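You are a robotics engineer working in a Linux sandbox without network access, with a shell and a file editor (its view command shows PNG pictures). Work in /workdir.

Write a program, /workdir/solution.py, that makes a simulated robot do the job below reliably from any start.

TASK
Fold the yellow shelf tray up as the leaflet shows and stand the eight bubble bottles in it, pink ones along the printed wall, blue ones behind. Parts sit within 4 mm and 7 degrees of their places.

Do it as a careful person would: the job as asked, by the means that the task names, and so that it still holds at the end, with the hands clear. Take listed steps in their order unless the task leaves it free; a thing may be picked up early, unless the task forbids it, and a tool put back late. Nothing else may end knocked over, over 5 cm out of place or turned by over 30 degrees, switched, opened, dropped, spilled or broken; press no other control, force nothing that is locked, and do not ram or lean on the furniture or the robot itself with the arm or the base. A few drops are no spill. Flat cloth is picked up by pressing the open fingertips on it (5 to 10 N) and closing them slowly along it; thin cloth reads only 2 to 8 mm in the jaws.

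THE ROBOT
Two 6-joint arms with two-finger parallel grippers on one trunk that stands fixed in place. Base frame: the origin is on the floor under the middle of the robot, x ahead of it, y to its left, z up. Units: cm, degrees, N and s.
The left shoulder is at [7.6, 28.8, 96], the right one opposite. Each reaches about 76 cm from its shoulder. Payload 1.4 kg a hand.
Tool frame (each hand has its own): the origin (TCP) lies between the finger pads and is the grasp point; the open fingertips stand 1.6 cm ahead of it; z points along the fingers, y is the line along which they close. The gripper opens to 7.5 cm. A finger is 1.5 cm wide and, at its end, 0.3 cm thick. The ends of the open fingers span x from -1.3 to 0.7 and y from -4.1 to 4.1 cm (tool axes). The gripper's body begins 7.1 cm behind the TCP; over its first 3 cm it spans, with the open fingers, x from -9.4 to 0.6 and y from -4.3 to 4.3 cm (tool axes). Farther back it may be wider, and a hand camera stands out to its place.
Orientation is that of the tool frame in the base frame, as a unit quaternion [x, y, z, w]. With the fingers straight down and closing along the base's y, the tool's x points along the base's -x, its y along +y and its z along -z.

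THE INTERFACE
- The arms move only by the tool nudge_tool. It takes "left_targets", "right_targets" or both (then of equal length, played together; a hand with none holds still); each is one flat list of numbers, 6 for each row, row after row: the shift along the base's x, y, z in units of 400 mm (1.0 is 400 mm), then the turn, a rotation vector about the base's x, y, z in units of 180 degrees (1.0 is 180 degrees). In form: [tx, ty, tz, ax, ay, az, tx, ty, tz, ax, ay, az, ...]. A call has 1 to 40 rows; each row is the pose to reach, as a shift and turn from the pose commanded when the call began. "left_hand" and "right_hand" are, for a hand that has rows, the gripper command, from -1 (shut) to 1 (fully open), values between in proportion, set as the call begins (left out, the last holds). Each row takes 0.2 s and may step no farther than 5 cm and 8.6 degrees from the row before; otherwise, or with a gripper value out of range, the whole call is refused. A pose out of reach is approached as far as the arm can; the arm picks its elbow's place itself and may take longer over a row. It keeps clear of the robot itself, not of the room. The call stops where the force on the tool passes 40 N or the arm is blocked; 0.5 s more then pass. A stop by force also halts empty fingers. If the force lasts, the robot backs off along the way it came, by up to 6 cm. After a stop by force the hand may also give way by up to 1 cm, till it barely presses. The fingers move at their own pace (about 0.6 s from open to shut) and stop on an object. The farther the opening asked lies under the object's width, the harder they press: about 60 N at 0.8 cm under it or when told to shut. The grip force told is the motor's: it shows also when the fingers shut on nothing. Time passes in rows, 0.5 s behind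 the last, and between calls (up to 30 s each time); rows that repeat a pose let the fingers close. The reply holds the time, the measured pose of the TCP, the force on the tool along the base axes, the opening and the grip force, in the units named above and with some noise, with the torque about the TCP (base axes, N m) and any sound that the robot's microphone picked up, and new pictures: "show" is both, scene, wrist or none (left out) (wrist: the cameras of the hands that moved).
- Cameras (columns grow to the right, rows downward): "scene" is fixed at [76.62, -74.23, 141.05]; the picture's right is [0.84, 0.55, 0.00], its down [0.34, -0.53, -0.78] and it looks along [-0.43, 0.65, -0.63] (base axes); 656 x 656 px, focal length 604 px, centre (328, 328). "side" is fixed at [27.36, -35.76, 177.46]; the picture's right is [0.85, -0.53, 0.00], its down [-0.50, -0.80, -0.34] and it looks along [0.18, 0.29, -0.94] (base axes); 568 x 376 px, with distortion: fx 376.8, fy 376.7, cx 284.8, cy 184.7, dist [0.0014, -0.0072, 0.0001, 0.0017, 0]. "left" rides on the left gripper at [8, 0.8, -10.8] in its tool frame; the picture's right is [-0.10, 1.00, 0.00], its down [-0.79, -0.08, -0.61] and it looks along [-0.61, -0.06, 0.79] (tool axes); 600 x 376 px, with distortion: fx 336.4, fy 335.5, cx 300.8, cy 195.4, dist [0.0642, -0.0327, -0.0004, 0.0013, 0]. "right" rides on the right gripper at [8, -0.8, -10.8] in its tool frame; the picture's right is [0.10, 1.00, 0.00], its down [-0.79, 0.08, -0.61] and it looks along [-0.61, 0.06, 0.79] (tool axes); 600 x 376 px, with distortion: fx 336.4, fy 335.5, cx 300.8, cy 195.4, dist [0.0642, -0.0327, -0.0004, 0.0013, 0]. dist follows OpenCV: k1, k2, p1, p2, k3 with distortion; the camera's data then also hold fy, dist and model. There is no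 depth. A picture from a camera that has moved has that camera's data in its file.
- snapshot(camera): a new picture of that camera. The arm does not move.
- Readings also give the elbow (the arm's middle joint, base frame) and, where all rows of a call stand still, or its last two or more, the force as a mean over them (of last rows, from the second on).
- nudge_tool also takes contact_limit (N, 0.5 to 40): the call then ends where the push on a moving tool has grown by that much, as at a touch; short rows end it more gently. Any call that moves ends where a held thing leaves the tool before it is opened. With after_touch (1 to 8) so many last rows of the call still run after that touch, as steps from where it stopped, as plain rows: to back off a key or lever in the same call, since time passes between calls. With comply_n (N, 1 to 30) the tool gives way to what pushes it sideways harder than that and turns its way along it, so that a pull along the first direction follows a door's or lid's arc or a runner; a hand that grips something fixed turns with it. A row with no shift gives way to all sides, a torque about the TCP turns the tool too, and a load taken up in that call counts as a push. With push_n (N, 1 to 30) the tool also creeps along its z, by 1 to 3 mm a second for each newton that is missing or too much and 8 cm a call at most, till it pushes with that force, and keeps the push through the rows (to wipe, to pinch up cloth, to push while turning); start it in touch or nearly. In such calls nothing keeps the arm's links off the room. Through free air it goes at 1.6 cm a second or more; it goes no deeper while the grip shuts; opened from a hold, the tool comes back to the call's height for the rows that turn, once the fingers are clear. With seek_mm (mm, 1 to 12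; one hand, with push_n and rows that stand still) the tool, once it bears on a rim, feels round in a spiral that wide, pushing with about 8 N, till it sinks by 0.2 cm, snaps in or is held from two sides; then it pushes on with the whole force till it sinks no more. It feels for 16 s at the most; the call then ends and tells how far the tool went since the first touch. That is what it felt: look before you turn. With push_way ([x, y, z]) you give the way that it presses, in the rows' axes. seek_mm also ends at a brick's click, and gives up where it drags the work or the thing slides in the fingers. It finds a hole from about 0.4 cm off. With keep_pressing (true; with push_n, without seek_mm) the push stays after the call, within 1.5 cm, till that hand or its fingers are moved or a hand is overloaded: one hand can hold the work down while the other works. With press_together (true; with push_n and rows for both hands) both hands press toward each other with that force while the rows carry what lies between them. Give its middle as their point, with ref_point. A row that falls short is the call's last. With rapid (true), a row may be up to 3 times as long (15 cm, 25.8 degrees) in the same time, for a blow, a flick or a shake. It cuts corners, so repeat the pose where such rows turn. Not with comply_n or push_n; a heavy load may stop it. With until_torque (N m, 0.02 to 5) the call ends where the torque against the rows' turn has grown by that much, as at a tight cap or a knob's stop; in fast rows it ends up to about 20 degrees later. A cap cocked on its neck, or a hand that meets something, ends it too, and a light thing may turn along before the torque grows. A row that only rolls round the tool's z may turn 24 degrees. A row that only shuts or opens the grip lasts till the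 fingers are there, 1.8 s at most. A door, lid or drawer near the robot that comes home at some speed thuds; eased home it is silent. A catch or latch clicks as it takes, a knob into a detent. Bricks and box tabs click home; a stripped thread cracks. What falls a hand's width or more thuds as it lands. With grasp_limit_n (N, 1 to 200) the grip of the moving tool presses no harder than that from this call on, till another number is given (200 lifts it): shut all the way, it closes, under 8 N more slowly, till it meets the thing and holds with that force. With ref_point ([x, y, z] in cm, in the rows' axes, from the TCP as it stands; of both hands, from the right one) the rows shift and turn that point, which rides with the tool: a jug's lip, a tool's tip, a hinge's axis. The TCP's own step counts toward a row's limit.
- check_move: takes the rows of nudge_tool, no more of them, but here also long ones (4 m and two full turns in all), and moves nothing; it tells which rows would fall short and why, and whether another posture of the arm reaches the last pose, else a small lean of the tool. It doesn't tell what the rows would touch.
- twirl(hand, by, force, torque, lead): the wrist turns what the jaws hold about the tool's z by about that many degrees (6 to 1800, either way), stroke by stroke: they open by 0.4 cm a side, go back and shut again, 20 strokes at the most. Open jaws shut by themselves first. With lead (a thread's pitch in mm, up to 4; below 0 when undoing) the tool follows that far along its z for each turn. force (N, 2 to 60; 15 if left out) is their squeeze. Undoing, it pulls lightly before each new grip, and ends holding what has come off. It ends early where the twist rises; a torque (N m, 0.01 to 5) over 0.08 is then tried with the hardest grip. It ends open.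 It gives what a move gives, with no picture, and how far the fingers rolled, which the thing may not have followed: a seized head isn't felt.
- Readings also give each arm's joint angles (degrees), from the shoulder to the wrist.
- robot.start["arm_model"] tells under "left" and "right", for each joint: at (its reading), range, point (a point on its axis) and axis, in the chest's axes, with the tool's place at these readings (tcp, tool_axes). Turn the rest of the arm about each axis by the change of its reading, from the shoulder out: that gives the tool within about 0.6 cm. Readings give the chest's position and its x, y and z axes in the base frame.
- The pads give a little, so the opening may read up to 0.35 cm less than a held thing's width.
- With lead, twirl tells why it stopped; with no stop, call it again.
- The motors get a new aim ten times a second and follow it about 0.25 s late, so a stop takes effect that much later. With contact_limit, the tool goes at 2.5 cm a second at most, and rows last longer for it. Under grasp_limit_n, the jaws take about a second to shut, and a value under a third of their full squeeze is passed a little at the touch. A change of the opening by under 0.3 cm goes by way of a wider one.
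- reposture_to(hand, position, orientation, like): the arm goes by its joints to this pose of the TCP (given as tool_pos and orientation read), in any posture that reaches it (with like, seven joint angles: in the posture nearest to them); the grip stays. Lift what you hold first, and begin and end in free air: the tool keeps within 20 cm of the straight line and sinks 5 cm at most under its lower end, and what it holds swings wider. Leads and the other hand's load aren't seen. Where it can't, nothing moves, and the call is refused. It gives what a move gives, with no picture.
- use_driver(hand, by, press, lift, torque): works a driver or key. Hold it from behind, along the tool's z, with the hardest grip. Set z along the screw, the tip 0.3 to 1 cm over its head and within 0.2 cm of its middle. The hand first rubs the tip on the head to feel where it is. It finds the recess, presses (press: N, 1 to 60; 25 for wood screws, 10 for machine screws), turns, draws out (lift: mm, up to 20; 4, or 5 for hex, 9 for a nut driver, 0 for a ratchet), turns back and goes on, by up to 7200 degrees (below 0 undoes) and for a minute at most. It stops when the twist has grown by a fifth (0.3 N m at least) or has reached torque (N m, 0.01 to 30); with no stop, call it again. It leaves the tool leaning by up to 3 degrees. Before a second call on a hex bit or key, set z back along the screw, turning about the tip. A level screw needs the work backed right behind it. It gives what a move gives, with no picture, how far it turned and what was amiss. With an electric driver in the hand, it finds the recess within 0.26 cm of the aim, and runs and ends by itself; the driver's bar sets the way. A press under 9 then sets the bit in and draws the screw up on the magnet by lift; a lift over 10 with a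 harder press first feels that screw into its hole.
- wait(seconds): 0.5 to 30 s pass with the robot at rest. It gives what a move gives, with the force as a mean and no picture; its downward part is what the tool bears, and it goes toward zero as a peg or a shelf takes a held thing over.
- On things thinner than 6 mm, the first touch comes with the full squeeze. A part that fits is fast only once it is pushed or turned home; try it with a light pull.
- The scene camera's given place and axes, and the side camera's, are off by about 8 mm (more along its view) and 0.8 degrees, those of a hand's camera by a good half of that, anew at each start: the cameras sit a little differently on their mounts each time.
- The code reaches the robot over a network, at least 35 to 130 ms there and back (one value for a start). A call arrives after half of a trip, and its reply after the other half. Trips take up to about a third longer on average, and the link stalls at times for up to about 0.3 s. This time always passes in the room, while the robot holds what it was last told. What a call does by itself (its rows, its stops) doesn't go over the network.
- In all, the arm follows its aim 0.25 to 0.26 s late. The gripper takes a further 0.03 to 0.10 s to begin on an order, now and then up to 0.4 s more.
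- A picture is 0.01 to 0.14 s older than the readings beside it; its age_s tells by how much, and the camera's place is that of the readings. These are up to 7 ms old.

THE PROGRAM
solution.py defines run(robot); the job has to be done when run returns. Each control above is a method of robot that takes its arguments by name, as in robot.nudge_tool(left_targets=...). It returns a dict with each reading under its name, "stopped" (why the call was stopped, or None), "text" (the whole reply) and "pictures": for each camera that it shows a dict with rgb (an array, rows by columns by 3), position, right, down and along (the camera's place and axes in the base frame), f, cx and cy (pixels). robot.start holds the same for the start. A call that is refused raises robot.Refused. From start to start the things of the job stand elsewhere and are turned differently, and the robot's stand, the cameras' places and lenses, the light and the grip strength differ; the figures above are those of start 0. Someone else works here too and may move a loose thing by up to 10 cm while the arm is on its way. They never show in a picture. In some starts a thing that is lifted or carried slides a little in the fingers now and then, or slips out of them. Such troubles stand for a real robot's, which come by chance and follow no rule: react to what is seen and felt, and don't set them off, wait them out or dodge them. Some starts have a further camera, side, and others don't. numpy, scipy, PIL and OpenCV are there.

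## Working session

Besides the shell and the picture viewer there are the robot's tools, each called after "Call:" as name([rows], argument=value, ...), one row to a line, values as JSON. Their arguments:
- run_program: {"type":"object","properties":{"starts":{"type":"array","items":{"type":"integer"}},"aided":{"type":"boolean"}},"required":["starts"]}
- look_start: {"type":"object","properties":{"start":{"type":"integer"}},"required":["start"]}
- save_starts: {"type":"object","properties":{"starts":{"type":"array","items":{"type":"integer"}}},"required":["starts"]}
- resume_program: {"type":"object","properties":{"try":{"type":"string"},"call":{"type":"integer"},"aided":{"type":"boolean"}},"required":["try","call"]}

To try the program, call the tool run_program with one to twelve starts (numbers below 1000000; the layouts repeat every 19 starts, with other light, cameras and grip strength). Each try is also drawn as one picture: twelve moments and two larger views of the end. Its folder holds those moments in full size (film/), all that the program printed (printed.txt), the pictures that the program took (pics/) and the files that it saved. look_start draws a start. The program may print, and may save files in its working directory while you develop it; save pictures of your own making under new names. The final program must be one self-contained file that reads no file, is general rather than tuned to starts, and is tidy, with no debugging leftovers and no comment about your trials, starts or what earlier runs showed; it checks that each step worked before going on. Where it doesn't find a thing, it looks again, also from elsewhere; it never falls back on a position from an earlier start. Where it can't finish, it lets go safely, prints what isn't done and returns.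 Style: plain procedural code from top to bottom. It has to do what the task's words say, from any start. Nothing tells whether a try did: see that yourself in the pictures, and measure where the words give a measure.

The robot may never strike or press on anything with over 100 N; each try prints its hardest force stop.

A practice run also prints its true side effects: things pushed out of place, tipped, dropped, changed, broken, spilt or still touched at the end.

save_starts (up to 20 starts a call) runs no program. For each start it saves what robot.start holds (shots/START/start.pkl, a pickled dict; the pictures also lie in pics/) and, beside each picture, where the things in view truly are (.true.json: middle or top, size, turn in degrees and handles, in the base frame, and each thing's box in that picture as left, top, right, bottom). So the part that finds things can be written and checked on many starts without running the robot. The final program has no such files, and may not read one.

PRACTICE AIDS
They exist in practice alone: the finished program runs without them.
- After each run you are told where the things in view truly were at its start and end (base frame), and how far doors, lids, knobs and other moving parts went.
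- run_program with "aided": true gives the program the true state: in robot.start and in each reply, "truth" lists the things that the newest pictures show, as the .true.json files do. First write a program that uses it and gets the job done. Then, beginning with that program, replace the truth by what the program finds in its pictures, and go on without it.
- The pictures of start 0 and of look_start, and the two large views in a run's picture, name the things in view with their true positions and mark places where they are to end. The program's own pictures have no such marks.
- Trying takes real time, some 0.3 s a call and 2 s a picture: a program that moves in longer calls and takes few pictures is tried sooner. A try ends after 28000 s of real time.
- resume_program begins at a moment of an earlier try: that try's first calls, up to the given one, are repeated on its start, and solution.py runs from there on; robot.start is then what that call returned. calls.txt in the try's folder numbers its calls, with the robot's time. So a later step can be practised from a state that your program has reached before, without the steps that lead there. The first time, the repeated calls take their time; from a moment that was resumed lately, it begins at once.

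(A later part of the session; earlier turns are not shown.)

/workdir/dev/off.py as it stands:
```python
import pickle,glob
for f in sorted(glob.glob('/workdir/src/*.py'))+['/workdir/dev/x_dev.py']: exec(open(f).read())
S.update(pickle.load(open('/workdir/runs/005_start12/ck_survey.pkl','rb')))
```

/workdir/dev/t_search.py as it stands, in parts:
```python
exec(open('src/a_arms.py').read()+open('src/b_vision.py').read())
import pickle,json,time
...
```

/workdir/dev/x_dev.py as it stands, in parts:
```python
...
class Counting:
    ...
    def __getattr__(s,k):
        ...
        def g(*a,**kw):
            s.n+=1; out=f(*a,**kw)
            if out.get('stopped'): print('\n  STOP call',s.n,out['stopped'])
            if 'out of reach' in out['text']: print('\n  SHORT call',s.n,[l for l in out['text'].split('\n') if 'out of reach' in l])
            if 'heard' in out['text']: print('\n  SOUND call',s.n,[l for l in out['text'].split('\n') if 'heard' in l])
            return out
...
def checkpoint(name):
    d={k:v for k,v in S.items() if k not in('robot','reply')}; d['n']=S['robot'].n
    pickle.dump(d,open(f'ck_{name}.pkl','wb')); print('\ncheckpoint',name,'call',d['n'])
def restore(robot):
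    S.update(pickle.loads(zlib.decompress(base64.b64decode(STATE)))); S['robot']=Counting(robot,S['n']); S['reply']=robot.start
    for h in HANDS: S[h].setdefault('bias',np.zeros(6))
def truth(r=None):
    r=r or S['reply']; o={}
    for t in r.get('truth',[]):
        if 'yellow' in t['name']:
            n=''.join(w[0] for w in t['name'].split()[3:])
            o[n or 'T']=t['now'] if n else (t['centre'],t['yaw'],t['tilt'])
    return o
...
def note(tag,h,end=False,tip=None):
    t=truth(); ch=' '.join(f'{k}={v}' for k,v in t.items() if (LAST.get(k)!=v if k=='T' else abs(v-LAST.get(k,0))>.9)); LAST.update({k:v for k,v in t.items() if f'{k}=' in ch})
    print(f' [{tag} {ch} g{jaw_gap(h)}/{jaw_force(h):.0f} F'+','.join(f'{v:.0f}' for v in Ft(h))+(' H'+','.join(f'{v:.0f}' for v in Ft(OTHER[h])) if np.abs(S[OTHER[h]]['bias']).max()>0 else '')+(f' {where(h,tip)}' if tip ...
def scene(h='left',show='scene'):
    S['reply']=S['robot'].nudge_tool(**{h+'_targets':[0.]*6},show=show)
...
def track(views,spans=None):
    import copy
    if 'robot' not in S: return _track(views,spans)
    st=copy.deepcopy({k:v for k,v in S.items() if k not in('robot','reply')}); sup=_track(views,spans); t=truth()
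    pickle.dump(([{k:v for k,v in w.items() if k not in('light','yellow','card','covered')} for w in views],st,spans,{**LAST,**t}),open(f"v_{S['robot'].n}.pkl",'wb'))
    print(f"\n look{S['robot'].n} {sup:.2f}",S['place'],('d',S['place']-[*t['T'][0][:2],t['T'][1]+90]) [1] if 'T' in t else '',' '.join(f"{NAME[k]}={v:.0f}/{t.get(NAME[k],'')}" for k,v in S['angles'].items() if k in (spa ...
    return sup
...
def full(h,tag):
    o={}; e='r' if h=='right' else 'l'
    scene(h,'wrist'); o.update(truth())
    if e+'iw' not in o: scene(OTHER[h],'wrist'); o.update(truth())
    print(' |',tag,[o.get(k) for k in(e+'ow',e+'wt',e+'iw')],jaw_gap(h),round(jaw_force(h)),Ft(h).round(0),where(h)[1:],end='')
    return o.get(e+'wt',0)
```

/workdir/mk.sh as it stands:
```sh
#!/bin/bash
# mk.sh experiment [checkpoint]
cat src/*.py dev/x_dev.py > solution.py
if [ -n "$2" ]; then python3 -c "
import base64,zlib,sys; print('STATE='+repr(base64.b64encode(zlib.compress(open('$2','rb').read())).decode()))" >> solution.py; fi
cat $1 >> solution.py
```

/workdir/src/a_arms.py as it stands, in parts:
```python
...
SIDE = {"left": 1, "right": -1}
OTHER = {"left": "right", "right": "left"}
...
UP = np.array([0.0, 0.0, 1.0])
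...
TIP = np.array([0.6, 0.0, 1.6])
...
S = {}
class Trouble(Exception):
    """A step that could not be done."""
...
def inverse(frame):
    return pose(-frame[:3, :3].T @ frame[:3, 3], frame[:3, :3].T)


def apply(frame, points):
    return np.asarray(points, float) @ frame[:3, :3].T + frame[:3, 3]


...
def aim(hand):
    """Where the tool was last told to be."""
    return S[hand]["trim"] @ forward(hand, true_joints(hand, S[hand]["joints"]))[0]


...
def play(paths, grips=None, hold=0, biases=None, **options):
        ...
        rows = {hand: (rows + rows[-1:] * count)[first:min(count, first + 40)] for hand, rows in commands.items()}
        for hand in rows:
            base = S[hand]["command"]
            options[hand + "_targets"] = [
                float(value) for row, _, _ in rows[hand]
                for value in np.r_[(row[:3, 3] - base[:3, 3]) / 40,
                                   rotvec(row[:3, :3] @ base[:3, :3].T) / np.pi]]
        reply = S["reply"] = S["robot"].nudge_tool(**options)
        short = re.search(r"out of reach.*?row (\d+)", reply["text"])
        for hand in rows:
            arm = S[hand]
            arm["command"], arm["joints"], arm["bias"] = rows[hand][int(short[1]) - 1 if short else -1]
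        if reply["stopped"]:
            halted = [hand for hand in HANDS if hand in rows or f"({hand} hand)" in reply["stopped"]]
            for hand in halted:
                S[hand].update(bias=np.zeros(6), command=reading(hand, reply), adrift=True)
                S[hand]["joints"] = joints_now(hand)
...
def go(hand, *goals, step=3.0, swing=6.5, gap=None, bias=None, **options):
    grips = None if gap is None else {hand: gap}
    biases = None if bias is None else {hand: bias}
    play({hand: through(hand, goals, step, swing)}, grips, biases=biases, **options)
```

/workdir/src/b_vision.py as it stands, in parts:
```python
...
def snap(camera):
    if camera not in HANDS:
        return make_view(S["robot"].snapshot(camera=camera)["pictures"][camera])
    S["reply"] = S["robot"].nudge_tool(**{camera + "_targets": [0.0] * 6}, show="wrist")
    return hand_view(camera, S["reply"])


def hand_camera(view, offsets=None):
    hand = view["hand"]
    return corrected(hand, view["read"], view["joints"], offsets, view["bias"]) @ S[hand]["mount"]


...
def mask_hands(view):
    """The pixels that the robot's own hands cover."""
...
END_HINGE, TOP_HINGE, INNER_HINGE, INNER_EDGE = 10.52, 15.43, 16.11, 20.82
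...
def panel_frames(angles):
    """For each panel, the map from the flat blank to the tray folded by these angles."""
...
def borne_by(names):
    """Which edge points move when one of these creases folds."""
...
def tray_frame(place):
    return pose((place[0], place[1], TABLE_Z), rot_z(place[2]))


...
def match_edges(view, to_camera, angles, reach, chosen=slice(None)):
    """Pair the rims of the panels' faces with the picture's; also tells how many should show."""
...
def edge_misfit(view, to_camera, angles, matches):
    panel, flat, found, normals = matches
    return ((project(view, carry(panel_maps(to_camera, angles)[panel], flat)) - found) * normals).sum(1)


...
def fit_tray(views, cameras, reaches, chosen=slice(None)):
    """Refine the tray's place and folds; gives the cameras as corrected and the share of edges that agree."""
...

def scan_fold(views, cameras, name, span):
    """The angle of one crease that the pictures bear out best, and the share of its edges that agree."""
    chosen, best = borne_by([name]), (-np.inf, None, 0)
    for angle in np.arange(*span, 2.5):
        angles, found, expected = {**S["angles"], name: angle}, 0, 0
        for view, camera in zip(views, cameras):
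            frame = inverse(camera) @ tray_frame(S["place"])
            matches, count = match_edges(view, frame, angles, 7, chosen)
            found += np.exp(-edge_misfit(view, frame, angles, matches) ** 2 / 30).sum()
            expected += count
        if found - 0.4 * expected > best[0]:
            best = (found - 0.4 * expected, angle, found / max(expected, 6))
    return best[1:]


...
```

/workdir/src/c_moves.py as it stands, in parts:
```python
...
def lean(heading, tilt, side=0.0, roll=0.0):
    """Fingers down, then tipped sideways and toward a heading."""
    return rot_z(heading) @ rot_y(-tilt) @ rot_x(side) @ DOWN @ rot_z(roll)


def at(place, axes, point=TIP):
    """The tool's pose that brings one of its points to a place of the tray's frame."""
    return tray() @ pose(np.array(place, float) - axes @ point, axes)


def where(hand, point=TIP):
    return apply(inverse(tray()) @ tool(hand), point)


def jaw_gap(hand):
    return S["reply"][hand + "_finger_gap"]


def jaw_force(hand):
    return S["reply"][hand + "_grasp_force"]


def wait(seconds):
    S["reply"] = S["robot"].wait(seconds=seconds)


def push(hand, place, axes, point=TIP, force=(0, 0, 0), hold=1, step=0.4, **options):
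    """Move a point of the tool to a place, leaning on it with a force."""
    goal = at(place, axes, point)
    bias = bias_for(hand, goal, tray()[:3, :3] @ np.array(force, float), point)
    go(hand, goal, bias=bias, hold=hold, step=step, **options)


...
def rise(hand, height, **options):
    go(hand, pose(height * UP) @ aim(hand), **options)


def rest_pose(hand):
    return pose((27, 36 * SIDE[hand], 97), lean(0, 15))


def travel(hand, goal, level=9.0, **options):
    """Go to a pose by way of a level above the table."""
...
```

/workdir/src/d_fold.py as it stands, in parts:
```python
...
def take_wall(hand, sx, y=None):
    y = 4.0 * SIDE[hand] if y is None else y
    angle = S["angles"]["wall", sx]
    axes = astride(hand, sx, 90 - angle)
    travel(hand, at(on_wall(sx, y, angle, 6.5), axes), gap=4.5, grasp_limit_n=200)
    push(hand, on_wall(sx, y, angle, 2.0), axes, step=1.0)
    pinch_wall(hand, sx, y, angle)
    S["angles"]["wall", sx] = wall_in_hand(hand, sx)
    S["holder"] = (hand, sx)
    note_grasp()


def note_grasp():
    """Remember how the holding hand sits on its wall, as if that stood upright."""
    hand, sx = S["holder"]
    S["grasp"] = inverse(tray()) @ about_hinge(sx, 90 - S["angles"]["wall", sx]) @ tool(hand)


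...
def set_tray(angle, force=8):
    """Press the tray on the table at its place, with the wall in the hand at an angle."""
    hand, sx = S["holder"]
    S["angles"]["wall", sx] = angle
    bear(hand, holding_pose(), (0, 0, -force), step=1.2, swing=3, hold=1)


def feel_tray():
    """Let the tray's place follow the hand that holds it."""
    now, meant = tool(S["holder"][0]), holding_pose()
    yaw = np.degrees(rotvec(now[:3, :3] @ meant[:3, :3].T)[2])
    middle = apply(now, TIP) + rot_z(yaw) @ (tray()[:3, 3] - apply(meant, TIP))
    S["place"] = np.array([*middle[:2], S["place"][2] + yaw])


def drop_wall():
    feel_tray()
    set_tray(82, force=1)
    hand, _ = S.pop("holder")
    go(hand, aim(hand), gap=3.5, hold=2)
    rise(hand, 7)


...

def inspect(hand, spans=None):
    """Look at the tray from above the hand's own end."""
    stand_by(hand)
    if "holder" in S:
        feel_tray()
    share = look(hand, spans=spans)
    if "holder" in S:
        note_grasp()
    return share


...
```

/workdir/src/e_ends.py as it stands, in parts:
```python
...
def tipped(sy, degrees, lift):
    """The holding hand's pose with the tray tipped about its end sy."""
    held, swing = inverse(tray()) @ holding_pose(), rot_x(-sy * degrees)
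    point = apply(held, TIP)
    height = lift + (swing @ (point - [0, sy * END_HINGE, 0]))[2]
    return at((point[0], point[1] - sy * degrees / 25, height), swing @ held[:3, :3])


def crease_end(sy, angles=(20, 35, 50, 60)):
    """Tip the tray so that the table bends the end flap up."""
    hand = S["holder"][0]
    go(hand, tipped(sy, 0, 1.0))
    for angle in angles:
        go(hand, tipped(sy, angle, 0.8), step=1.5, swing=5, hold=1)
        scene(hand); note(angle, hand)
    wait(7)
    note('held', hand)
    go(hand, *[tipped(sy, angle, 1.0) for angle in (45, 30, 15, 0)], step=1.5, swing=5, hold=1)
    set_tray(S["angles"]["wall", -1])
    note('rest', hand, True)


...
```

Call:
resume_program(try="080_start12", call=308, aided=true)

```text
start 12: the program ran to its end; ended at 587 s after 20 calls; force stops 1, the hardest at 42 N; side effects: shelf tray front is still touched; picture: runs/082_start12/film.png
truly, at the start (base frame, cm): yellow shelf tray middle [41.3, 5.9, 74.1], turned -96.0 degrees; small bubble bottle middle [30.9, 36.8, 79.9], turned -14.0 degrees; small bubble bottle middle [32.9, -22.4, 79.9], turned -9.0 degrees; small bubble bottle middle [32.3, 43.9, 79.9], turned 5.0 degrees; small bubble bottle middle [36.4, -37.4, 79.9], turned 78.0 degrees; small bubble bottle middle [43.8, -26.0, 79.9], turned 88.0 degrees; small bubble bottle middle [38.5, 32.4, 79.9], turned 24.0 degrees; small bubble bottle middle [57.7, -31.5, 79.9], turned -5.0 degrees; small bubble bottle middle [56.7, 45.2, 79.9], turned 160.0 degrees; yellow shelf tray left front ear middle [35.0, 19.3, 74.1], turned to -0.0 degrees (shut 90.0, open 0.0); yellow shelf tray right front ear middle [32.2, -5.7, 74.1], turned to 0.0 degrees (shut 90.0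, open 0.0); yellow shelf tray right inner wall middle [39.2, -12.5, 74.1], turned to -0.0 degrees (shut 90.0, open 0.0); yellow shelf tray right wall top middle [39.5, -9.8, 74.1], turned to -0.0 degrees (shut 90.0, open 0.0); yellow shelf tray left outer wall middle [42.8, 18.9, 74.1], turned to 0.0 degrees (shut 90.0, open 0.0); yellow shelf tray left wall top middle [43.1, 21.6, 74.1], turned to -0.0 degrees (shut 90.0, open 0.0); yellow shelf tray right outer wall middle [39.8, -7.0, 74.1], turned to 0.0 degrees (shut 90.0, open 0.0)
truly, at the end (base frame, cm): yellow shelf tray middle [43.5, 3.3, 74.1], turned -93.0 degrees; small bubble bottle middle [30.9, 36.8, 79.9], turned -14.0 degrees; small bubble bottle middle [32.9, -22.4, 79.9], turned -9.0 degrees; small bubble bottle middle [32.3, 43.9, 79.9], turned 5.0 degrees; small bubble bottle middle [36.4, -37.4, 79.9], turned 78.0 degrees; small bubble bottle middle [43.8, -26.0, 79.9], turned 87.0 degrees; small bubble bottle middle [38.5, 32.4, 79.9], turned 24.0 degrees; small bubble bottle middle [57.7, -31.5, 79.9], turned -5.0 degrees; small bubble bottle middle [56.7, 45.2, 79.9], turned 160.0 degrees; yellow shelf tray right wall top middle [42.9, -7.0, 79.1], turned to 84.2 degrees (shut 90.0, open 0.0); yellow shelf tray front wall middle [38.1, 3.6, 76.6], turned to 90.9 degrees (shut 90.0, open 0.0); yellow shelf tray left front ear middle [41.1, 13.6, 76.4], turned to 90.9 degrees (shut 90.0, open 0.0); yellow shelf tray right front ear middle [39.9, -6.8, 76.4], turned to 89.5 degrees (shut 90.0, open 0.0); yellow shelf tray right inner wall middle [42.9, -6.6, 76.7], turned to 94.9 degrees (shut 90.0, open 0.0); yellow shelf tray right outer wall middle [42.9, -7.3, 76.6], turned to 89.4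 degrees (shut 90.0, open 0.0); yellow shelf tray right back ear middle [46.3, -7.1, 76.7], turned to 89.7 degrees (shut 90.0, open 0.0)
truly, parts that move: yellow shelf tray left front ear turns from 90 (shut) to 0 (open) degrees: -0 at the start, -0 to 90.9 on the way, 90.9 at the end; yellow shelf tray right front ear turns from 90 (shut) to 0 (open) degrees: 0 at the start, 0 to 90 on the way, 89.5 at the end; yellow shelf tray right inner wall turns from 90 (shut) to 0 (open) degrees: -0 at the start, -0 to 106 on the way, 94.9 at the end; yellow shelf tray right wall top turns from 90 (shut) to 0 (open) degrees: -0 at the start, -0 to 85.1 on the way, 84.2 at the end; yellow shelf tray left outer wall turns from 90 (shut) to 0 (open) degrees: 0 at the start, 0 to 0.7 on the way, 0.7 at the end; yellow shelf tray left wall top turns from 90 (shut) to 0 (open) degrees: -0 at the start, -0 to -0 on the way, -0 at the end; yellow shelf tray right outer wall turns from 90 (shut) to 0 (open) degrees: 0 at the start, 0 to 90.5 on the way, 89.4 at the end; yellow shelf tray right back ear turns from 90 (shut) to 0 (open) degrees: 90 at the start, 89.4 to 90.6 on the way, 89.7 at the end
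_joint angles: [30.3, 46.9, 0.0, 78.0, 50.2, 96.6, 34.2]
right_elbow: [24.31, -19.31, 114.1]
right joints allow a turn about the tool's z of: [80.0, -160.0]
chest position: [-0.04, 0.02, 96.0]
chest axes: [[1.0, 0.0, 0.0003], [0.0, 1.0, 0.0], [-0.0003, 0.0, 1.0]]
stops so far: 1, the hardest at 42 N
100.2 ['stopped', 'text', 'clock', 'chest position', 'chest axes', 'stops so far', 'truth', 'pictures']
99.0 ['stopped', 'text', 'clock', 'chest position', 'chest axes', 'stops so far', 'truth', 'pictures']

  SOUND call 284 ['heard: click, click']
98.6 ['stopped', 'text', 'clock', 'chest position', 'chest axes', 'heard', 'stops so far', 'truth', 'pictures']
[{'name': 'yellow shelf tray', 'centre': [43.5, 3.2, 74.1], 'size': [21.0, 10.9, 0.3], 'yaw': -93.0, 'tilt': 0, 'foot_top_z': [74.0, 74.3]}, {'name': 'yellow shelf tray right inner wall', 'centre': [42.9, -6.6, 76.8], 'handles': [[42.9, -6.5, 75.1]], 'moves': 'turns', 'axis': [-1.0, 0.06, 0.0], 'pivot': [42.9, -6.6, 79.2], 'now': 98.6, 'shut_open': [90.0, 0.0]}]

 look289 0.60 [43.28  4.08 -1.64] [-0.22  0.88  1.36] 
 | 9.7 [90.0, 81.8, 97.3] 0.0 44 [ 1.  1. 28.] [-10.05   5.05] | off [89.5, 81.8, 97.3] 0.0 45 [ 0. -0. -2.] [-9.67  6.86] | 9.7 [89.8, 85.1, 95.1] 0.0 44 [ 0.  1. 26.] [-10.08   5.08] | off [89.4, 84.2, 94.9] 0.0 44 [-0.  0. -1.] [-9.81  6.97]
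```

```bash
cd /workdir && python3 - <<'E'
p='src/b_vision.py'; s=open(p).read()
s=s[:s.index('def scan_fold')]+'''def best_guess(views, cameras, guesses):
    """Of some sets of crease angles, the one that the pictures bear out best."""
    chosen = borne_by(guesses[0])

    def score(guess):
        angles, total = {**S["angles"], **guess}, 0
        for view, camera in zip(views, cameras):
            frame = inverse(camera) @ tray_frame(S["place"])
            matches, count = match_edges(view, frame, angles, 7, chosen)
            total += np.exp(-edge_misfit(view, frame, angles, matches) ** 2 / 30).sum() - 0.4 * count
        return total

    return max(guesses, key=score)


def span(name, low, high):
    return [{name: angle + 0.01} for angle in np.arange(low, high, 2.5)]


def track(views, guesses=None):
    """Update the tray's place and folds; creases that may have moved far are picked from guesses."""
    for view in views:
        view["covered"] = mask_hands(view)
    cameras = [hand_camera(view) for view in views]
    if guesses:
        moved, _ = fit_tray(views, cameras, (24, 14, 8, 4), ~borne_by(guesses[0]))
        S["angles"].update(best_guess(views, moved, guesses))
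    return fit_tray(views, cameras, (14, 8, 4, 3) if guesses else (24, 14, 8, 4, 3))[1]


def look(*hands, guesses=None):
    return track([snap(hand) for hand in hands], guesses)
'''
open(p,'w').write(s)
p='src/d_fold.py'; s=open(p).read()
s=s.replace('def inspect(hand, spans=None)','def inspect(hand, guesses=None)').replace('look(hand, spans=spans)','look(hand, guesses=guesses)')
s=s.replace('''    S["holder"] = (hand, sx)
''','''    S["holder"], S[hand]["holds"] = (hand, sx), True
''').replace('''    hand, _ = S.pop("holder")
''','''    hand, _ = S.pop("holder")
    S[hand]["holds"] = False
''')
open(p,'w').write(s)
p='src/a_arms.py'; s=open(p).read()
s=s.replace('''        short = re.search(''','''        S["clicks"] = S.get("clicks", 0) + str(reply.get("heard", "")).count("click")
        short = re.search(''')
open(p,'w').write(s)
p='dev/x_dev.py'; s=open(p).read()
s=s.replace("if k in (spans or {})","if k in (spans or [{}])[0]")
open(p,'w').write(s)
p='src/e_ends.py'; s=open(p).read()
s=s[:s.index('def crease_end')]+'''def end_angles(sy, outer, top, inner):
    return {("outer", sy): outer, ("top", sy): top, ("inner", sy): inner}


def crease_end(hand):
    """Tip the tray so that the table bends the end flap up far enough for the fingers."""
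    sy, holder = SIDE[hand], OTHER[hand]
    travel(hand, rest_pose(hand))
    go(holder, tipped(sy, 0, 1.0))
    go(holder, *[tipped(sy, angle, 0.8) for angle in (20, 35, 45, 55)], step=1.2, swing=4, hold=1)
    wait(7)
    go(holder, *[tipped(sy, angle, 1.0) for angle in (45, 30, 15, 0)], step=1.5, swing=5, hold=1)
    set_tray(S["angles"]["wall", -1])
    inspect(hand, [end_angles(sy, outer, 3, 3) for outer in np.arange(1, 50, 2.5)])


# Outer wall, top and inner wall angles; jaw gap, outward lean of the hand, force.
RAISE_FLAP = ((40, 6, 6, 0, 15, 2), (55, 12, 12, 0, 15, 2), (72, 20, 20, 1.5, 20, 3), (84, 30, 30, 3, 20, 3),
              (86, 38, 38, 4.5, 20, 4), (86, 46, 46, 4.5, 20, 5), (88, 54, 54, 4.3, 20, 6))
RETAKE_FLAP = ((52, 42, 50, 4.5, 20, 1), (68, 44, 55, 4.5, 20, 3), (86, 50, 58, 4.5, 20, 4))
ROLL_FLAP = ((88, 62, 62, 3.8, 15, 6), (90, 70, 70, 3.0, 8, 4), (90, 78, 78, 2.0, 0, 3))


def roll_end(hand):
    """Lead the end flap over the ears with one finger while the other comes down outside the wall."""
    sy, fresh = SIDE[hand], S["angles"]["top", SIDE[hand]] < 25
    set_tray(89, force=10)
    start = (0, sy * 21.5, 2.0) if fresh else (0, sy * 13.5, 7.5)
    travel(hand, at(start, lean(0, 10, -15 * sy)), gap=0 if fresh else 4.5, grasp_limit_n=200)
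    for outer, top, inner, gap, side, force in (RAISE_FLAP if fresh else RETAKE_FLAP) + ROLL_FLAP:
        feel_tray()
        flap = panel_frames({**S["angles"], **end_angles(sy, outer, top, inner)})["inner", sy]
        push(hand, apply(flap, (0, sy * (INNER_HINGE + 3), -0.15)), lean(0, 10, -side * sy),
             np.array([0.3, -sy * gap / 2, 1.6]), force * flap[:3, 2], step=0.5, gap=gap, hold=2)


def start_tabs(hand):
    """Squeeze the inner wall upright, then stroke it down while easing off, so that its tabs find the slots."""
    sy = SIDE[hand]
    for _ in range(5):
        feel_tray()
        push(hand, (0.3, sy * 10.0, 3.3), lean(0, 10), gap=1.5, hold=3)
        gap = 1.1
        for _ in range(5):
            push(hand, (0.3, sy * 10.35, 3.3), lean(0, 10, 8 * sy), gap=gap, hold=4)
            if jaw_force(hand) > 5.5:
                break
            gap -= 0.07
        full(hand,'clamp')
        push(hand, (0.3, sy * 10.2, 1.0), lean(0, 10, -sy), force=(0, 0, -3), step=0.12, hold=3)
        full(hand,'slid')
        for gap in (2.2, 1.45):
            go(hand, aim(hand), gap=gap, hold=3)
        full(hand,'test'); print()
        if jaw_force(hand) < 1.3:
            break
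    go(hand, aim(hand), gap=2.8, hold=3)
    rise(hand, 6)


def seat_tabs(hand):
    """Press on the rim over each tab until both have clicked."""
    sy, clicks = SIDE[hand], S["clicks"]
    axes, point = lean(-55 * sy, 0), np.array([0, 0, 1.6])
    for press_number, x in enumerate((-2.8, 2.8) * 4):
        if press_number % 2 == 0:
            if press_number and S["clicks"] >= clicks + 2:
                return True
            inspect(hand)
        place = (x, sy * (9.75, 9.55, 9.95, 9.75)[press_number // 2], 5.3)
        travel(hand, at(np.add(place, UP), axes, point), level=7, gap=0, grasp_limit_n=200)
        push(hand, place, axes, point, (0, 0, -10))
        push(hand, place, axes, point, (0, 0, -31), hold=20)
        full(hand,'press'); print(where(hand,point))
        rise(hand, 2)
    return S["clicks"] >= clicks + 2


def close_end(hand):
    sy = SIDE[hand]
    take_wall(OTHER[hand], -1)
    set_tray(83)
    crease_end(hand)
    sprung = [end_angles(sy, outer, 43, inner) for outer in range(40, 75, 4) for inner in (50, 57, 64)]
    for _ in range(4):
        roll_end(hand)
        checkpoint('pre'+hand)
        start_tabs(hand)
        inspect(hand, [end_angles(sy, 89.6, 76, 103), *sprung])
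        if S["angles"]["outer", sy] > 82:
            break
    drop_wall()
    travel(OTHER[hand], rest_pose(OTHER[hand]))
    print('seated', seat_tabs(hand))
'''
open(p,'w').write(s)
E
cat > dev/e37.py <<'E'
@guard
def run(robot):
    restore(robot); S['clicks']=0
    S['angles']['wall',-1]=83; note_grasp(); S['place']=np.array([43,2,0.]); set_tray(83,3); drop_wall()
    for h in ('right','left'):
        inspect(h); close_end(h); checkpoint('end'+h)
    inspect('left'); scene(); print(truth())
E
./mk.sh dev/e37.py runs/067_start12/ck_earsright.pkl
```

```text
(no output)
```

Call:
resume_program(try="067_start12", call=249, aided=true)

```text
start 12: the program ran to its end; ended at 766 s after 156 calls; force stops 1, the hardest at 42 N; side effects: shelf tray front is still touched; shelf tray left side is still touched; shelf tray left roll is still touched; shelf tray left inner is still touched; picture: runs/083_start12/film.png
truly, at the start (base frame, cm): yellow shelf tray middle [41.3, 5.9, 74.1], turned -96.0 degrees; small bubble bottle middle [30.9, 36.8, 79.9], turned -14.0 degrees; small bubble bottle middle [32.9, -22.4, 79.9], turned -9.0 degrees; small bubble bottle middle [32.3, 43.9, 79.9], turned 5.0 degrees; small bubble bottle middle [36.4, -37.4, 79.9], turned 78.0 degrees; small bubble bottle middle [43.8, -26.0, 79.9], turned 88.0 degrees; small bubble bottle middle [38.5, 32.4, 79.9], turned 24.0 degrees; small bubble bottle middle [57.7, -31.5, 79.9], turned -5.0 degrees; small bubble bottle middle [56.7, 45.2, 79.9], turned 160.0 degrees; yellow shelf tray left front ear middle [35.0, 19.3, 74.1], turned to -0.0 degrees (shut 90.0, open 0.0); yellow shelf tray right front ear middle [32.2, -5.7, 74.1], turned to 0.0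 degrees (shut 90.0, open 0.0); yellow shelf tray right inner wall middle [39.2, -12.5, 74.1], turned to -0.0 degrees (shut 90.0, open 0.0); yellow shelf tray right wall top middle [39.5, -9.8, 74.1], turned to -0.0 degrees (shut 90.0, open 0.0); yellow shelf tray left outer wall middle [42.8, 18.9, 74.1], turned to 0.0 degrees (shut 90.0, open 0.0); yellow shelf tray left wall top middle [43.1, 21.6, 74.1], turned to -0.0 degrees (shut 90.0, open 0.0); yellow shelf tray right outer wall middle [39.8, -7.0, 74.1], turned to 0.0 degrees (shut 90.0, open 0.0)
truly, at the end (base frame, cm): yellow shelf tray middle [44.1, 0.4, 74.2], turned -90.0 degrees; small bubble bottle middle [30.9, 36.8, 79.9], turned -14.0 degrees; small bubble bottle middle [32.9, -22.4, 79.9], turned -9.0 degrees; small bubble bottle middle [32.3, 43.9, 79.9], turned 5.0 degrees; small bubble bottle middle [36.4, -37.4, 79.9], turned 78.0 degrees; small bubble bottle middle [43.8, -26.1, 79.9], turned 86.0 degrees; small bubble bottle middle [38.5, 32.4, 79.9], turned 24.0 degrees; small bubble bottle middle [57.7, -31.5, 79.9], turned -5.0 degrees; small bubble bottle middle [56.7, 45.2, 79.9], turned 160.0 degrees; yellow shelf tray left wall top middle [44.2, 10.8, 79.4], turned to 7.7 degrees (shut 90.0, open 0.0); yellow shelf tray left inner wall middle [44.1, 8.6, 78.6], turned to 110.2 degrees (shut 90.0, open 0.0); yellow shelf tray left outer wall middle [44.2, 10.9, 76.6], turned to 90.4 degrees (shut 90.0, open 0.0); yellow shelf tray left back ear middle [47.6, 9.1, 76.4], turned to 126.6 degrees (shut 90.0, open 0.0); yellow shelf tray front wall middle [38.7, 0.4, 76.6], turned to 90.9 degrees (shut 90.0, open 0.0); yellow shelf tray left front ear middle [41.1, 10.5, 76.4], turned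 to 92.4 degrees (shut 90.0, open 0.0); yellow shelf tray right front ear middle [41.0, -9.9, 76.4], turned to 86.8 degrees (shut 90.0, open 0.0)
truly, parts that move: yellow shelf tray left front ear turns from 90 (shut) to 0 (open) degrees: -0 at the start, -0 to 92.8 on the way, 92.4 at the end; yellow shelf tray right front ear turns from 90 (shut) to 0 (open) degrees: 0 at the start, 0 to 87.1 on the way, 86.8 at the end; yellow shelf tray right inner wall turns from 90 (shut) to 0 (open) degrees: -0 at the start, -0 to 1.4 on the way, 0.6 at the end; yellow shelf tray right wall top turns from 90 (shut) to 0 (open) degrees: -0 at the start, -0 to 1.3 on the way, 0.4 at the end; yellow shelf tray left outer wall turns from 90 (shut) to 0 (open) degrees: 0 at the start, 0 to 90.6 on the way, 90.4 at the end; yellow shelf tray left wall top turns from 90 (shut) to 0 (open) degrees: -0 at the start, -4.6 to 82.4 on the way, 7.7 at the end; yellow shelf tray right outer wall turns from 90 (shut) to 0 (open) degrees: 0 at the start, 0 to 18.9 on the way, 18.2 at the end; yellow shelf tray front wall turns from 90 (shut) to 0 (open) degrees: 81.8 at the start, 77.7 to 92.5 on the way, 90.9 at the end
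-0.] [-8.92  3.72][-1.99 -8.43  3.75]
 | press [18.1, 0.4, 0.6] 0.0 44 [-1. -1.  1.] [-8.89  3.28][ 3.42 -8.4   3.31]

 look313 0.62 [42.5   1.95 -1.35] [-0.    0.75  1.65] rbe=97/89.2 row=91/18.1 rwt=76/0.4 riw=103/0.6
 | press [18.1, 0.4, 0.6] 0.0 44 [-1. -0.  0.] [-8.74  3.65][-1.97 -8.25  3.69]
 | press [18.1, 0.4, 0.6] 0.0 44 [-1.  1.  1.] [-8.7   3.39][ 3.48 -8.21  3.42]

 look325 0.62 [42.49  1.98 -1.35] [-0.01  0.78  1.65] rbe=97/89.2 row=91/18.1 rwt=76/0.4 riw=103/0.6
 | press [18.1, 0.4, 0.6] 0.0 44 [ 0. -0.  0.] [-9.06  3.71][-1.87 -8.57  3.74]
 | press [18.2, 0.4, 0.6] 0.0 44 [-0. -0.  0.] [-9.05  3.47][ 3.54 -8.56  3.51]

 look337 0.38 [43.34  3.43  3.98] [-0.16  2.43  1.98] bw=77/81.7 rbe=97/92.4 row=91/18.2 rwt=76/0.4 riw=103/0.6
 | press [18.2, 0.4, 0.6] 0.0 44 [0. 0. 1.] [-8.93  3.5 ][-2.08 -8.44  3.54]
 | press [18.2, 0.4, 0.6] 0.0 45 [-1. -1.  0.] [-8.98  3.22][ 3.53 -8.49  3.26]
seated False

checkpoint endright call 347

 look349 0.59 [43.61  2.12  3.69] [0.11 1.12 1.69] row=93/18.2 rwt=76/0.4 riw=103/0.6
 [pinch T=([43.6, 1.0, 74.2], -88.0, 0) fw=77.7 row=18.2 rbe=92.4 bw=81.6 g0.18/56 F-2,-0,4 [-5.95 -3.97  2.2 ]]
 look361 0.71 [43.11  1.78  3.1 ] [0.01 1.18 2.1 ] fw=80/84.3 low=22/ lwt=2/ liw=2/1.4 row=92/18.2 rwt=76/0.4

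checkpoint preleft call 373

  STOP call 374 stopped in row 4 (left hand): the held thing left the tool; the commanded pose is now the measured one

  STOP call 376 stopped in row 6 (left hand): the held thing left the tool; the commanded pose is now the measured one

  STOP call 379 stopped in row 5 (left hand): the held thing left the tool; the commanded pose is now the measured one
 | clamp [90.5, 63.6, 116.1] 1.04 8 [ 1. -1.  1.] [10.26  3.35]
  STOP call 382 stopped in row 16 (left hand): the held thing left the tool; the commanded pose is now the measured one
 | slid [90.0, 69.4, 110.6] 0.93 2 [ 0. -2.  1.] [10.22  0.92] | test [89.4, 66.5, 106.1] 1.44 1 [-2. -0.  0.] [10.12  0.93]

 look393 0.31 [44.7   2.2  -1.48] [ 0.9   1.2  -3.48] low=55/ lwt=43/42.7 liw=57/67.8 row=91/18.2

checkpoint preleft call 401
 | clamp [90.3, -0.7, 115.0] 2.66 58 [ 0.  2. 15.] [8.7  4.19]
  STOP call 405 stopped in row 19 (left hand): the force on the tool passed its limit at 42 N (the readings are from after the stop); the commanded pose is now the measured one
TROUBLE stopped in row 19 (left hand): the force on the tool passed its limit at 42 N (the readings are from after the stop); the commanded pose is now the measured one
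```

```bash
cd /workdir && grep -v '^$' runs/083_start12/printed.txt | head -14 | cut -c1-260; ls runs/083_start12/*.pkl; cat dev/tv.py
```

```text
 look255 0.78 [42.96  1.75 -1.03] [-0.04  0.95  0.97] 
 [pinch T=([42.8, 0.8, 74.1], -93.0, 0) fw=79.5 lfe=91.0 lbe=96.8 bw=80.2 rfe=86.9 g0.18/58 F-1,0,5 [-5.91  3.9   2.27]]
 look267 0.88 [42.37  2.11 -0.64] [-0.13  0.91  1.36] row=22/ rwt=2/ riw=2/1.4
checkpoint preright call 279
 | clamp [18.1, 0.5, 0.6] 0.81 0 [-1. -2. -0.] [-10.27   3.52] | slid [18.1, 0.5, 0.6] 0.81 0 [2. 1. 0.] [-10.33   0.71] | test [18.1, 0.4, 0.6] 1.41 0 [ 1.  1. -1.] [-10.24   0.8 ]
 look295 0.52 [42.45  2.16 -0.93] [-0.05  0.96  1.07] fw=88/92.5 row=91/ rwt=76/ riw=103/
 look301 0.58 [42.35  2.07 -1.19] [-0.15  0.87  1.81] rbe=97/89.2 row=91/18.1 rwt=76/0.4 riw=103/0.6
 | press [18.1, 0.4, 0.6] 0.0 44 [-1. -0. -0.] [-8.92  3.72][-1.99 -8.43  3.75]
 | press [18.1, 0.4, 0.6] 0.0 44 [-1. -1.  1.] [-8.89  3.28][ 3.42 -8.4   3.31]
 look313 0.62 [42.5   1.95 -1.35] [-0.    0.75  1.65] rbe=97/89.2 row=91/18.1 rwt=76/0.4 riw=103/0.6
 | press [18.1, 0.4, 0.6] 0.0 44 [-1. -0.  0.] [-8.74  3.65][-1.97 -8.25  3.69]
 | press [18.1, 0.4, 0.6] 0.0 44 [-1.  1.  1.] [-8.7   3.39][ 3.48 -8.21  3.42]
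 look325 0.62 [42.49  1.98 -1.35] [-0.01  0.78  1.65] rbe=97/89.2 row=91/18.1 rwt=76/0.4 riw=103/0.6
 | press [18.1, 0.4, 0.6] 0.0 44 [ 0. -0.  0.] [-9.06  3.71][-1.87 -8.57  3.74]
runs/083_start12/ck_endright.pkl
runs/083_start12/ck_preleft.pkl
runs/083_start12/ck_preright.pkl
runs/083_start12/v_255.pkl
runs/083_start12/v_267.pkl
runs/083_start12/v_295.pkl
runs/083_start12/v_301.pkl
runs/083_start12/v_313.pkl
runs/083_start12/v_325.pkl
runs/083_start12/v_337.pkl
runs/083_start12/v_349.pkl
runs/083_start12/v_361.pkl
runs/083_start12/v_393.pkl
# tv.py [-d] files... : replay saved looks
exec(open('/workdir/dev/off.py').read())
import sys,time
def draw(v,cam):
    im=(255*(v['rgb'][...,::-1]/255.)**.7).astype('u1').copy(); im[v['covered']>0]//=2
    fr=inverse(cam)@tray_frame(S['place']); m,n=match_edges(v,fr,S['angles'],3)
    for sh in outlines(S['angles']):
        P=apply(fr,sh)
        if P[:,2].min()>2: cv2.polylines(im,[np.round(project(v,P)*16).astype(np.int32)],True,(255,80,0),1,cv2.LINE_AA,4)
    for p in m[2]: cv2.circle(im,tuple(np.round(p).astype(int)),1,(0,0,255),-1)
    return im
ims=[]
for f in sys.argv[1:]:
    V,st,spans,t=pickle.load(open(f,'rb')); S.update(st); S.pop('robot',None)
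    V=[{**v,**make_view(v)} for v in V]; p0=S['place'].copy(); t0=time.time()
    sup=track(V,spans)
    print(f[5:],f'{sup:.2f}',p0,S['place'],S['place']-[*t['T'][0][:2],t['T'][1]+90] if 'T' in t else '',' '.join(f"{NAME[k]}={v:.0f}/{t.get(NAME[k],'')}" for k,v in S['angles'].items() if k in (spans or {}) or abs(v-t.get(NAME[k],v))>4),f'{time.time()-t0:.1f}s')
    ims+=[draw(v,c) for v,c in zip(V,S.get('cams') or fit_tray(V,[hand_camera(v) for v in V],(8,4,3))[0])]
ims=ims[:6]
if len(ims)%2: ims.append(ims[0]*0)
cv2.imwrite('pics/a.png',cv2.resize(np.vstack([np.hstack(ims[i:i+2]) for i in range(0,len(ims),2)]),None,fx=.85,fy=.85,interpolation=cv2.INTER_AREA))
```

```bash
cd /workdir && sed -i "s/if out.get('stopped'): print/if out.get('stopped') and not ('left the tool' in out['stopped']): print/" dev/x_dev.py && cat > dev/e35.py <<'E'
@guard
def run(robot):
    restore(robot); hand='right'; sy=-1
    for side,want in ((9,12),(9,20),(14,12),(14,20),(9,20)):
        print('\nside',side,want,end='')
        push(hand,(0.3,sy*10.0,3.3),lean(0,10),gap=1.5,hold=3)
        ax=lean(0,10,side*sy); s=np.sin(np.radians(side)); gap=.9+1.9*s-want/60
        tip=lambda g: np.array([0.3,-sy*g/2,1.6])
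        for i in range(5):
            push(hand,(0.3,sy*9.77,3.3),ax,tip(gap+.2),gap=gap,hold=4)
            if jaw_force(hand)>want*.7: break
            gap-=max(.05,(want*.85-jaw_force(hand))/75)
        full(hand,i)
        for z in (2.3,1.3):
            push(hand,(0.3,sy*9.77,z),ax,tip(jaw_gap(hand)),force=(0,0,-min(24,jaw_force(hand))),hold=3,step=.15); full(hand,z)
        go(hand,aim(hand),gap=2.0,hold=3); top=full(hand,'open')
        if top>68:
            push(hand,(0.3,sy*10.2,1.3),lean(0,10),gap=.6,hold=4)
            push(hand,(0.3,sy*10.2,3.3),lean(0,10),force=(0,0,3),hold=2); go(hand,aim(hand),gap=1.6,hold=3); full(hand,'undo')
E
./mk.sh dev/e35.py runs/072_start12/ck_pre.pkl
```

```text
(no output)
```

Call:
resume_program(try="072_start12", call=281, aided=true)

```text
start 12: the program ran to its end; ended at 601 s after 49 calls; force stops 0; side effects: shelf tray front is still touched; shelf tray right inner is still touched; picture: runs/084_start12/film.png
truly, at the start (base frame, cm): yellow shelf tray middle [41.3, 5.9, 74.1], turned -96.0 degrees; small bubble bottle middle [30.9, 36.8, 79.9], turned -14.0 degrees; small bubble bottle middle [32.9, -22.4, 79.9], turned -9.0 degrees; small bubble bottle middle [32.3, 43.9, 79.9], turned 5.0 degrees; small bubble bottle middle [36.4, -37.4, 79.9], turned 78.0 degrees; small bubble bottle middle [43.8, -26.0, 79.9], turned 88.0 degrees; small bubble bottle middle [38.5, 32.4, 79.9], turned 24.0 degrees; small bubble bottle middle [57.7, -31.5, 79.9], turned -5.0 degrees; small bubble bottle middle [56.7, 45.2, 79.9], turned 160.0 degrees; yellow shelf tray left front ear middle [35.0, 19.3, 74.1], turned to -0.0 degrees (shut 90.0, open 0.0); yellow shelf tray right front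 ear middle [32.2, -5.7, 74.1], turned to 0.0 degrees (shut 90.0, open 0.0); yellow shelf tray right inner wall middle [39.2, -12.5, 74.1], turned to -0.0 degrees (shut 90.0, open 0.0); yellow shelf tray right wall top middle [39.5, -9.8, 74.1], turned to -0.0 degrees (shut 90.0, open 0.0); yellow shelf tray left outer wall middle [42.8, 18.9, 74.1], turned to 0.0 degrees (shut 90.0, open 0.0); yellow shelf tray left wall top middle [43.1, 21.6, 74.1], turned to -0.0 degrees (shut 90.0, open 0.0); yellow shelf tray right outer wall middle [39.8, -7.0, 74.1], turned to 0.0 degrees (shut 90.0, open 0.0)
truly, at the end (base frame, cm): yellow shelf tray middle [43.4, 2.9, 74.4], turned -94.0 degrees; small bubble bottle middle [30.9, 36.8, 79.9], turned -14.0 degrees; small bubble bottle middle [32.9, -22.4, 79.9], turned -9.0 degrees; small bubble bottle middle [32.3, 43.9, 79.9], turned 5.0 degrees; small bubble bottle middle [36.4, -37.4, 79.9], turned 78.0 degrees; small bubble bottle middle [43.8, -26.0, 79.9], turned 87.0 degrees; small bubble bottle middle [38.5, 32.4, 79.9], turned 24.0 degrees; small bubble bottle middle [57.7, -31.5, 79.9], turned -5.0 degrees; small bubble bottle middle [56.7, 45.2, 79.9], turned 160.0 degrees; yellow shelf tray right outer wall middle [42.7, -7.5, 77.1], turned to 89.6 degrees (shut 90.0, open 0.0); yellow shelf tray right inner wall middle [42.7, -6.7, 77.5], turned to 109.3 degrees (shut 90.0, open 0.0); yellow shelf tray right front ear middle [39.6, -7.0, 77.0], turned to 89.5 degrees (shut 90.0, open 0.0); yellow shelf tray right wall top middle [42.7, -7.2, 79.7], turned to 64.6 degrees (shut 90.0, open 0.0); yellow shelf tray right back ear middle [46.1, -7.4, 77.3], turned to 89.4 degrees (shut 90.0, open 0.0); yellow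 shelf tray front wall middle [38.0, 3.4, 76.9], turned to 90.9 degrees (shut 90.0, open 0.0); yellow shelf tray left front ear middle [41.1, 13.3, 76.5], turned to 90.9 degrees (shut 90.0, open 0.0)
truly, parts that move: yellow shelf tray left front ear turns from 90 (shut) to 0 (open) degrees: -0 at the start, -0 to 91 on the way, 90.9 at the end; yellow shelf tray right front ear turns from 90 (shut) to 0 (open) degrees: 0 at the start, 0 to 90 on the way, 89.5 at the end; yellow shelf tray right inner wall turns from 90 (shut) to 0 (open) degrees: -0 at the start, -0 to 116.8 on the way, 109.3 at the end; yellow shelf tray right wall top turns from 90 (shut) to 0 (open) degrees: -0 at the start, -0 to 76.4 on the way, 64.6 at the end; yellow shelf tray left outer wall turns from 90 (shut) to 0 (open) degrees: 0 at the start, 0 to 0 on the way, 0 at the end; yellow shelf tray left wall top turns from 90 (shut) to 0 (open) degrees: -0 at the start, -0 to -0 on the way, -0 at the end; yellow shelf tray right outer wall turns from 90 (shut) to 0 (open) degrees: 0 at the start, 0 to 90.5 on the way, 89.6 at the end; yellow shelf tray right back ear turns from 90 (shut) to 0 (open) degrees: 89.1 at the start, 89.1 to 90.2 on the way, 89.4 at the end

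side 9 12 | 0 [90.1, 66.2, 111.8] 1.07 4 [ 1. -1.  1.] [-10.01   3.59] | 2.3 [90.5, 67.8, 112.1] 1.11 5 [ 1. -1.  6.] [-9.95  2.76] | 1.3 [90.5, 68.3, 111.6] 1.15 8 [ 0. -1.  9.] [-10.03   1.8 ] | open [89.1, 66.4, 103.7] 1.96 0 [-1. -0.  0.] [-9.85  1.38]
side 9 20 | 0 [90.5, 65.7, 114.1] 0.96 36 [-1. -6.  1.] [-10.11   3.49] | 2.3 [90.5, 65.4, 114.4] 1.07 20 [ 1. -0. 23.] [-9.81  2.3 ] | 1.3 [90.5, 65.8, 114.0] 1.11 20 [-1. -3. 24.] [-9.82  1.7 ] | open [89.6, 65.7, 105.6] 2.04 1 [ 1. -0. -2.] [-9.98  0.95]
side 14 12 | 1 [90.5, 62.9, 116.8] 1.18 10 [-2. -4. -1.] [-10.2    3.46] | 2.3 [90.5, 63.4, 116.3] 1.26 13 [-1. -2. 14.] [-10.     2.75] | 1.3 [90.5, 65.1, 114.7] 1.33 17 [ 0. -1. 22.] [-10.1   2.2] | open [90.2, 63.8, 109.5] 2.04 1 [-1. -1. -1.] [-9.94  1.35]
side 14 20 | 1 [90.5, 64.4, 115.3] 1.18 17 [ 3. -2.  0.] [-10.16   3.44] | 2.3 [90.5, 65.0, 114.7] 1.22 19 [ 2. -1. 23.] [-9.97  2.8 ] | 1.3 [90.5, 67.1, 112.8] 1.26 21 [ 0.  0. 30.] [-10.19   2.19] | open [89.9, 64.8, 110.1] 2.04 1 [ 0. -0. -2.] [-9.93  1.04]
side 9 20 | 0 [90.5, 65.5, 114.3] 0.96 35 [-1. -5.  2.] [-10.44   3.35] | 2.3 [90.5, 66.4, 113.5] 1.11 18 [ 0. -1. 19.] [-9.97  2.12] | 1.3 [90.5, 68.6, 111.4] 1.15 20 [ 0. -1. 22.] [-10.1    1.54] | open [89.6, 64.6, 109.3] 2.0 0 [ 2.  2. -1.] [-10.47   1.  ]
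```

```bash
cd /workdir && python3 - <<'E'
p='src/e_ends.py'; s=open(p).read()
s=s.replace('''    go(holder, *[tipped(sy, angle, 0.8) for angle in (20, 35, 45, 55)], step=1.2, swing=4, hold=1)
    wait(7)
''','''    go(holder, *[tipped(sy, angle, 0.8) for angle in (20, 35, 45, 55)], tipped(sy, 55, 0.0), step=1.2, swing=4, hold=1)
    scene(holder); note('tipped', holder, True)
    wait(7)
''')
a=s.index('def roll_end'); b=s.index('def seat_tabs')
s=s[:a]+'''def roll_end(hand):
    """Lead the end flap over the ears with one finger while the other comes down outside the wall."""
    sy, axes = SIDE[hand], lean(0, 10, -15 * SIDE[hand])
    set_tray(89, force=10)
    if S["angles"]["top", sy] < 25:
        stages = RAISE_FLAP + ROLL_FLAP
        travel(hand, at((-2, sy * 22, 1.2), axes), gap=0, grasp_limit_n=200)
        for y, z in ((19.8, 1.5), (18.7, 3.3)):
            push(hand, (-2, sy * y, z), axes, force=(0, -sy * 2, 1))
    else:
        stages = RETAKE_FLAP + ROLL_FLAP
        travel(hand, at((-2, sy * 13.5, 7.5), axes), gap=4.5, grasp_limit_n=200)
    for outer, top, inner, gap, side, force in stages:
        feel_tray()
        flap = panel_frames({**S["angles"], **end_angles(sy, outer, top, inner)})["inner", sy]
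        push(hand, apply(flap, (-2, sy * (INNER_HINGE + 3), -0.15)), lean(0, 10, -side * sy),
             inner_tip(hand, gap), force * flap[:3, 2], step=0.5, gap=gap, hold=2)


def inner_tip(hand, gap):
    return TIP - [0, SIDE[hand] * gap / 2, 0]


def start_tabs(hand):
    """Hold the inner wall upright with one finger, swing the other over the rim and press the tabs in with it."""
    sy = SIDE[hand]
    push(hand, (-2, sy * 10.0, 3.4), lean(0, 10), gap=1.5, hold=3)
    push(hand, (-2, sy * 10.2, 3.5), lean(0, 10), gap=1.0, hold=10)
    full(hand,'clamp')
    for gap, side, heading in ((2.0, 8, 0), (3.3, 18, 0), (4.8, 33, 0), (4.8, 33, 40), (4.8, 33, 77)):
        feel_tray()
        axes = lean(-sy * heading, 10 - heading / 8, sy * side)
        push(hand, (-2, sy * 9.75, 3.5), axes, inner_tip(hand, gap), (0, sy * 5, 0), gap=gap, swing=4)
        full(hand,heading)
    print()
    upper = inner_tip(hand, -gap) - [0.8, 0, 0]
    for force in (6, 18):
        push(hand, (*where(hand, upper)[:2], 5.4), axes, upper, (0, sy * 5, -force), hold=force // 2)
        full(hand,force); print(where(hand,upper))
    push(hand, where(hand, upper) + [0, -sy * 0.6, 1], axes, upper)
    rise(hand, 6)


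'''+s[b:]
s=s.replace('''    take_wall(OTHER[hand], -1)
''','''    take_wall(OTHER[hand], -1, -6.5 * sy)
''').replace('''    for _ in range(4):
        roll_end(hand)''','''    sprung += [end_angles(sy, outer, 3, 3) for outer in range(10, 60, 4)]
    for _ in range(1):
        roll_end(hand)''').replace('''            break
    drop_wall()''','''            break
    else:
        raise Trouble("an end wall did not stay shut")
    drop_wall()''')
open(p,'w').write(s)
E
./mk.sh dev/e37.py runs/067_start12/ck_earsright.pkl
```

```text
(no output)
```

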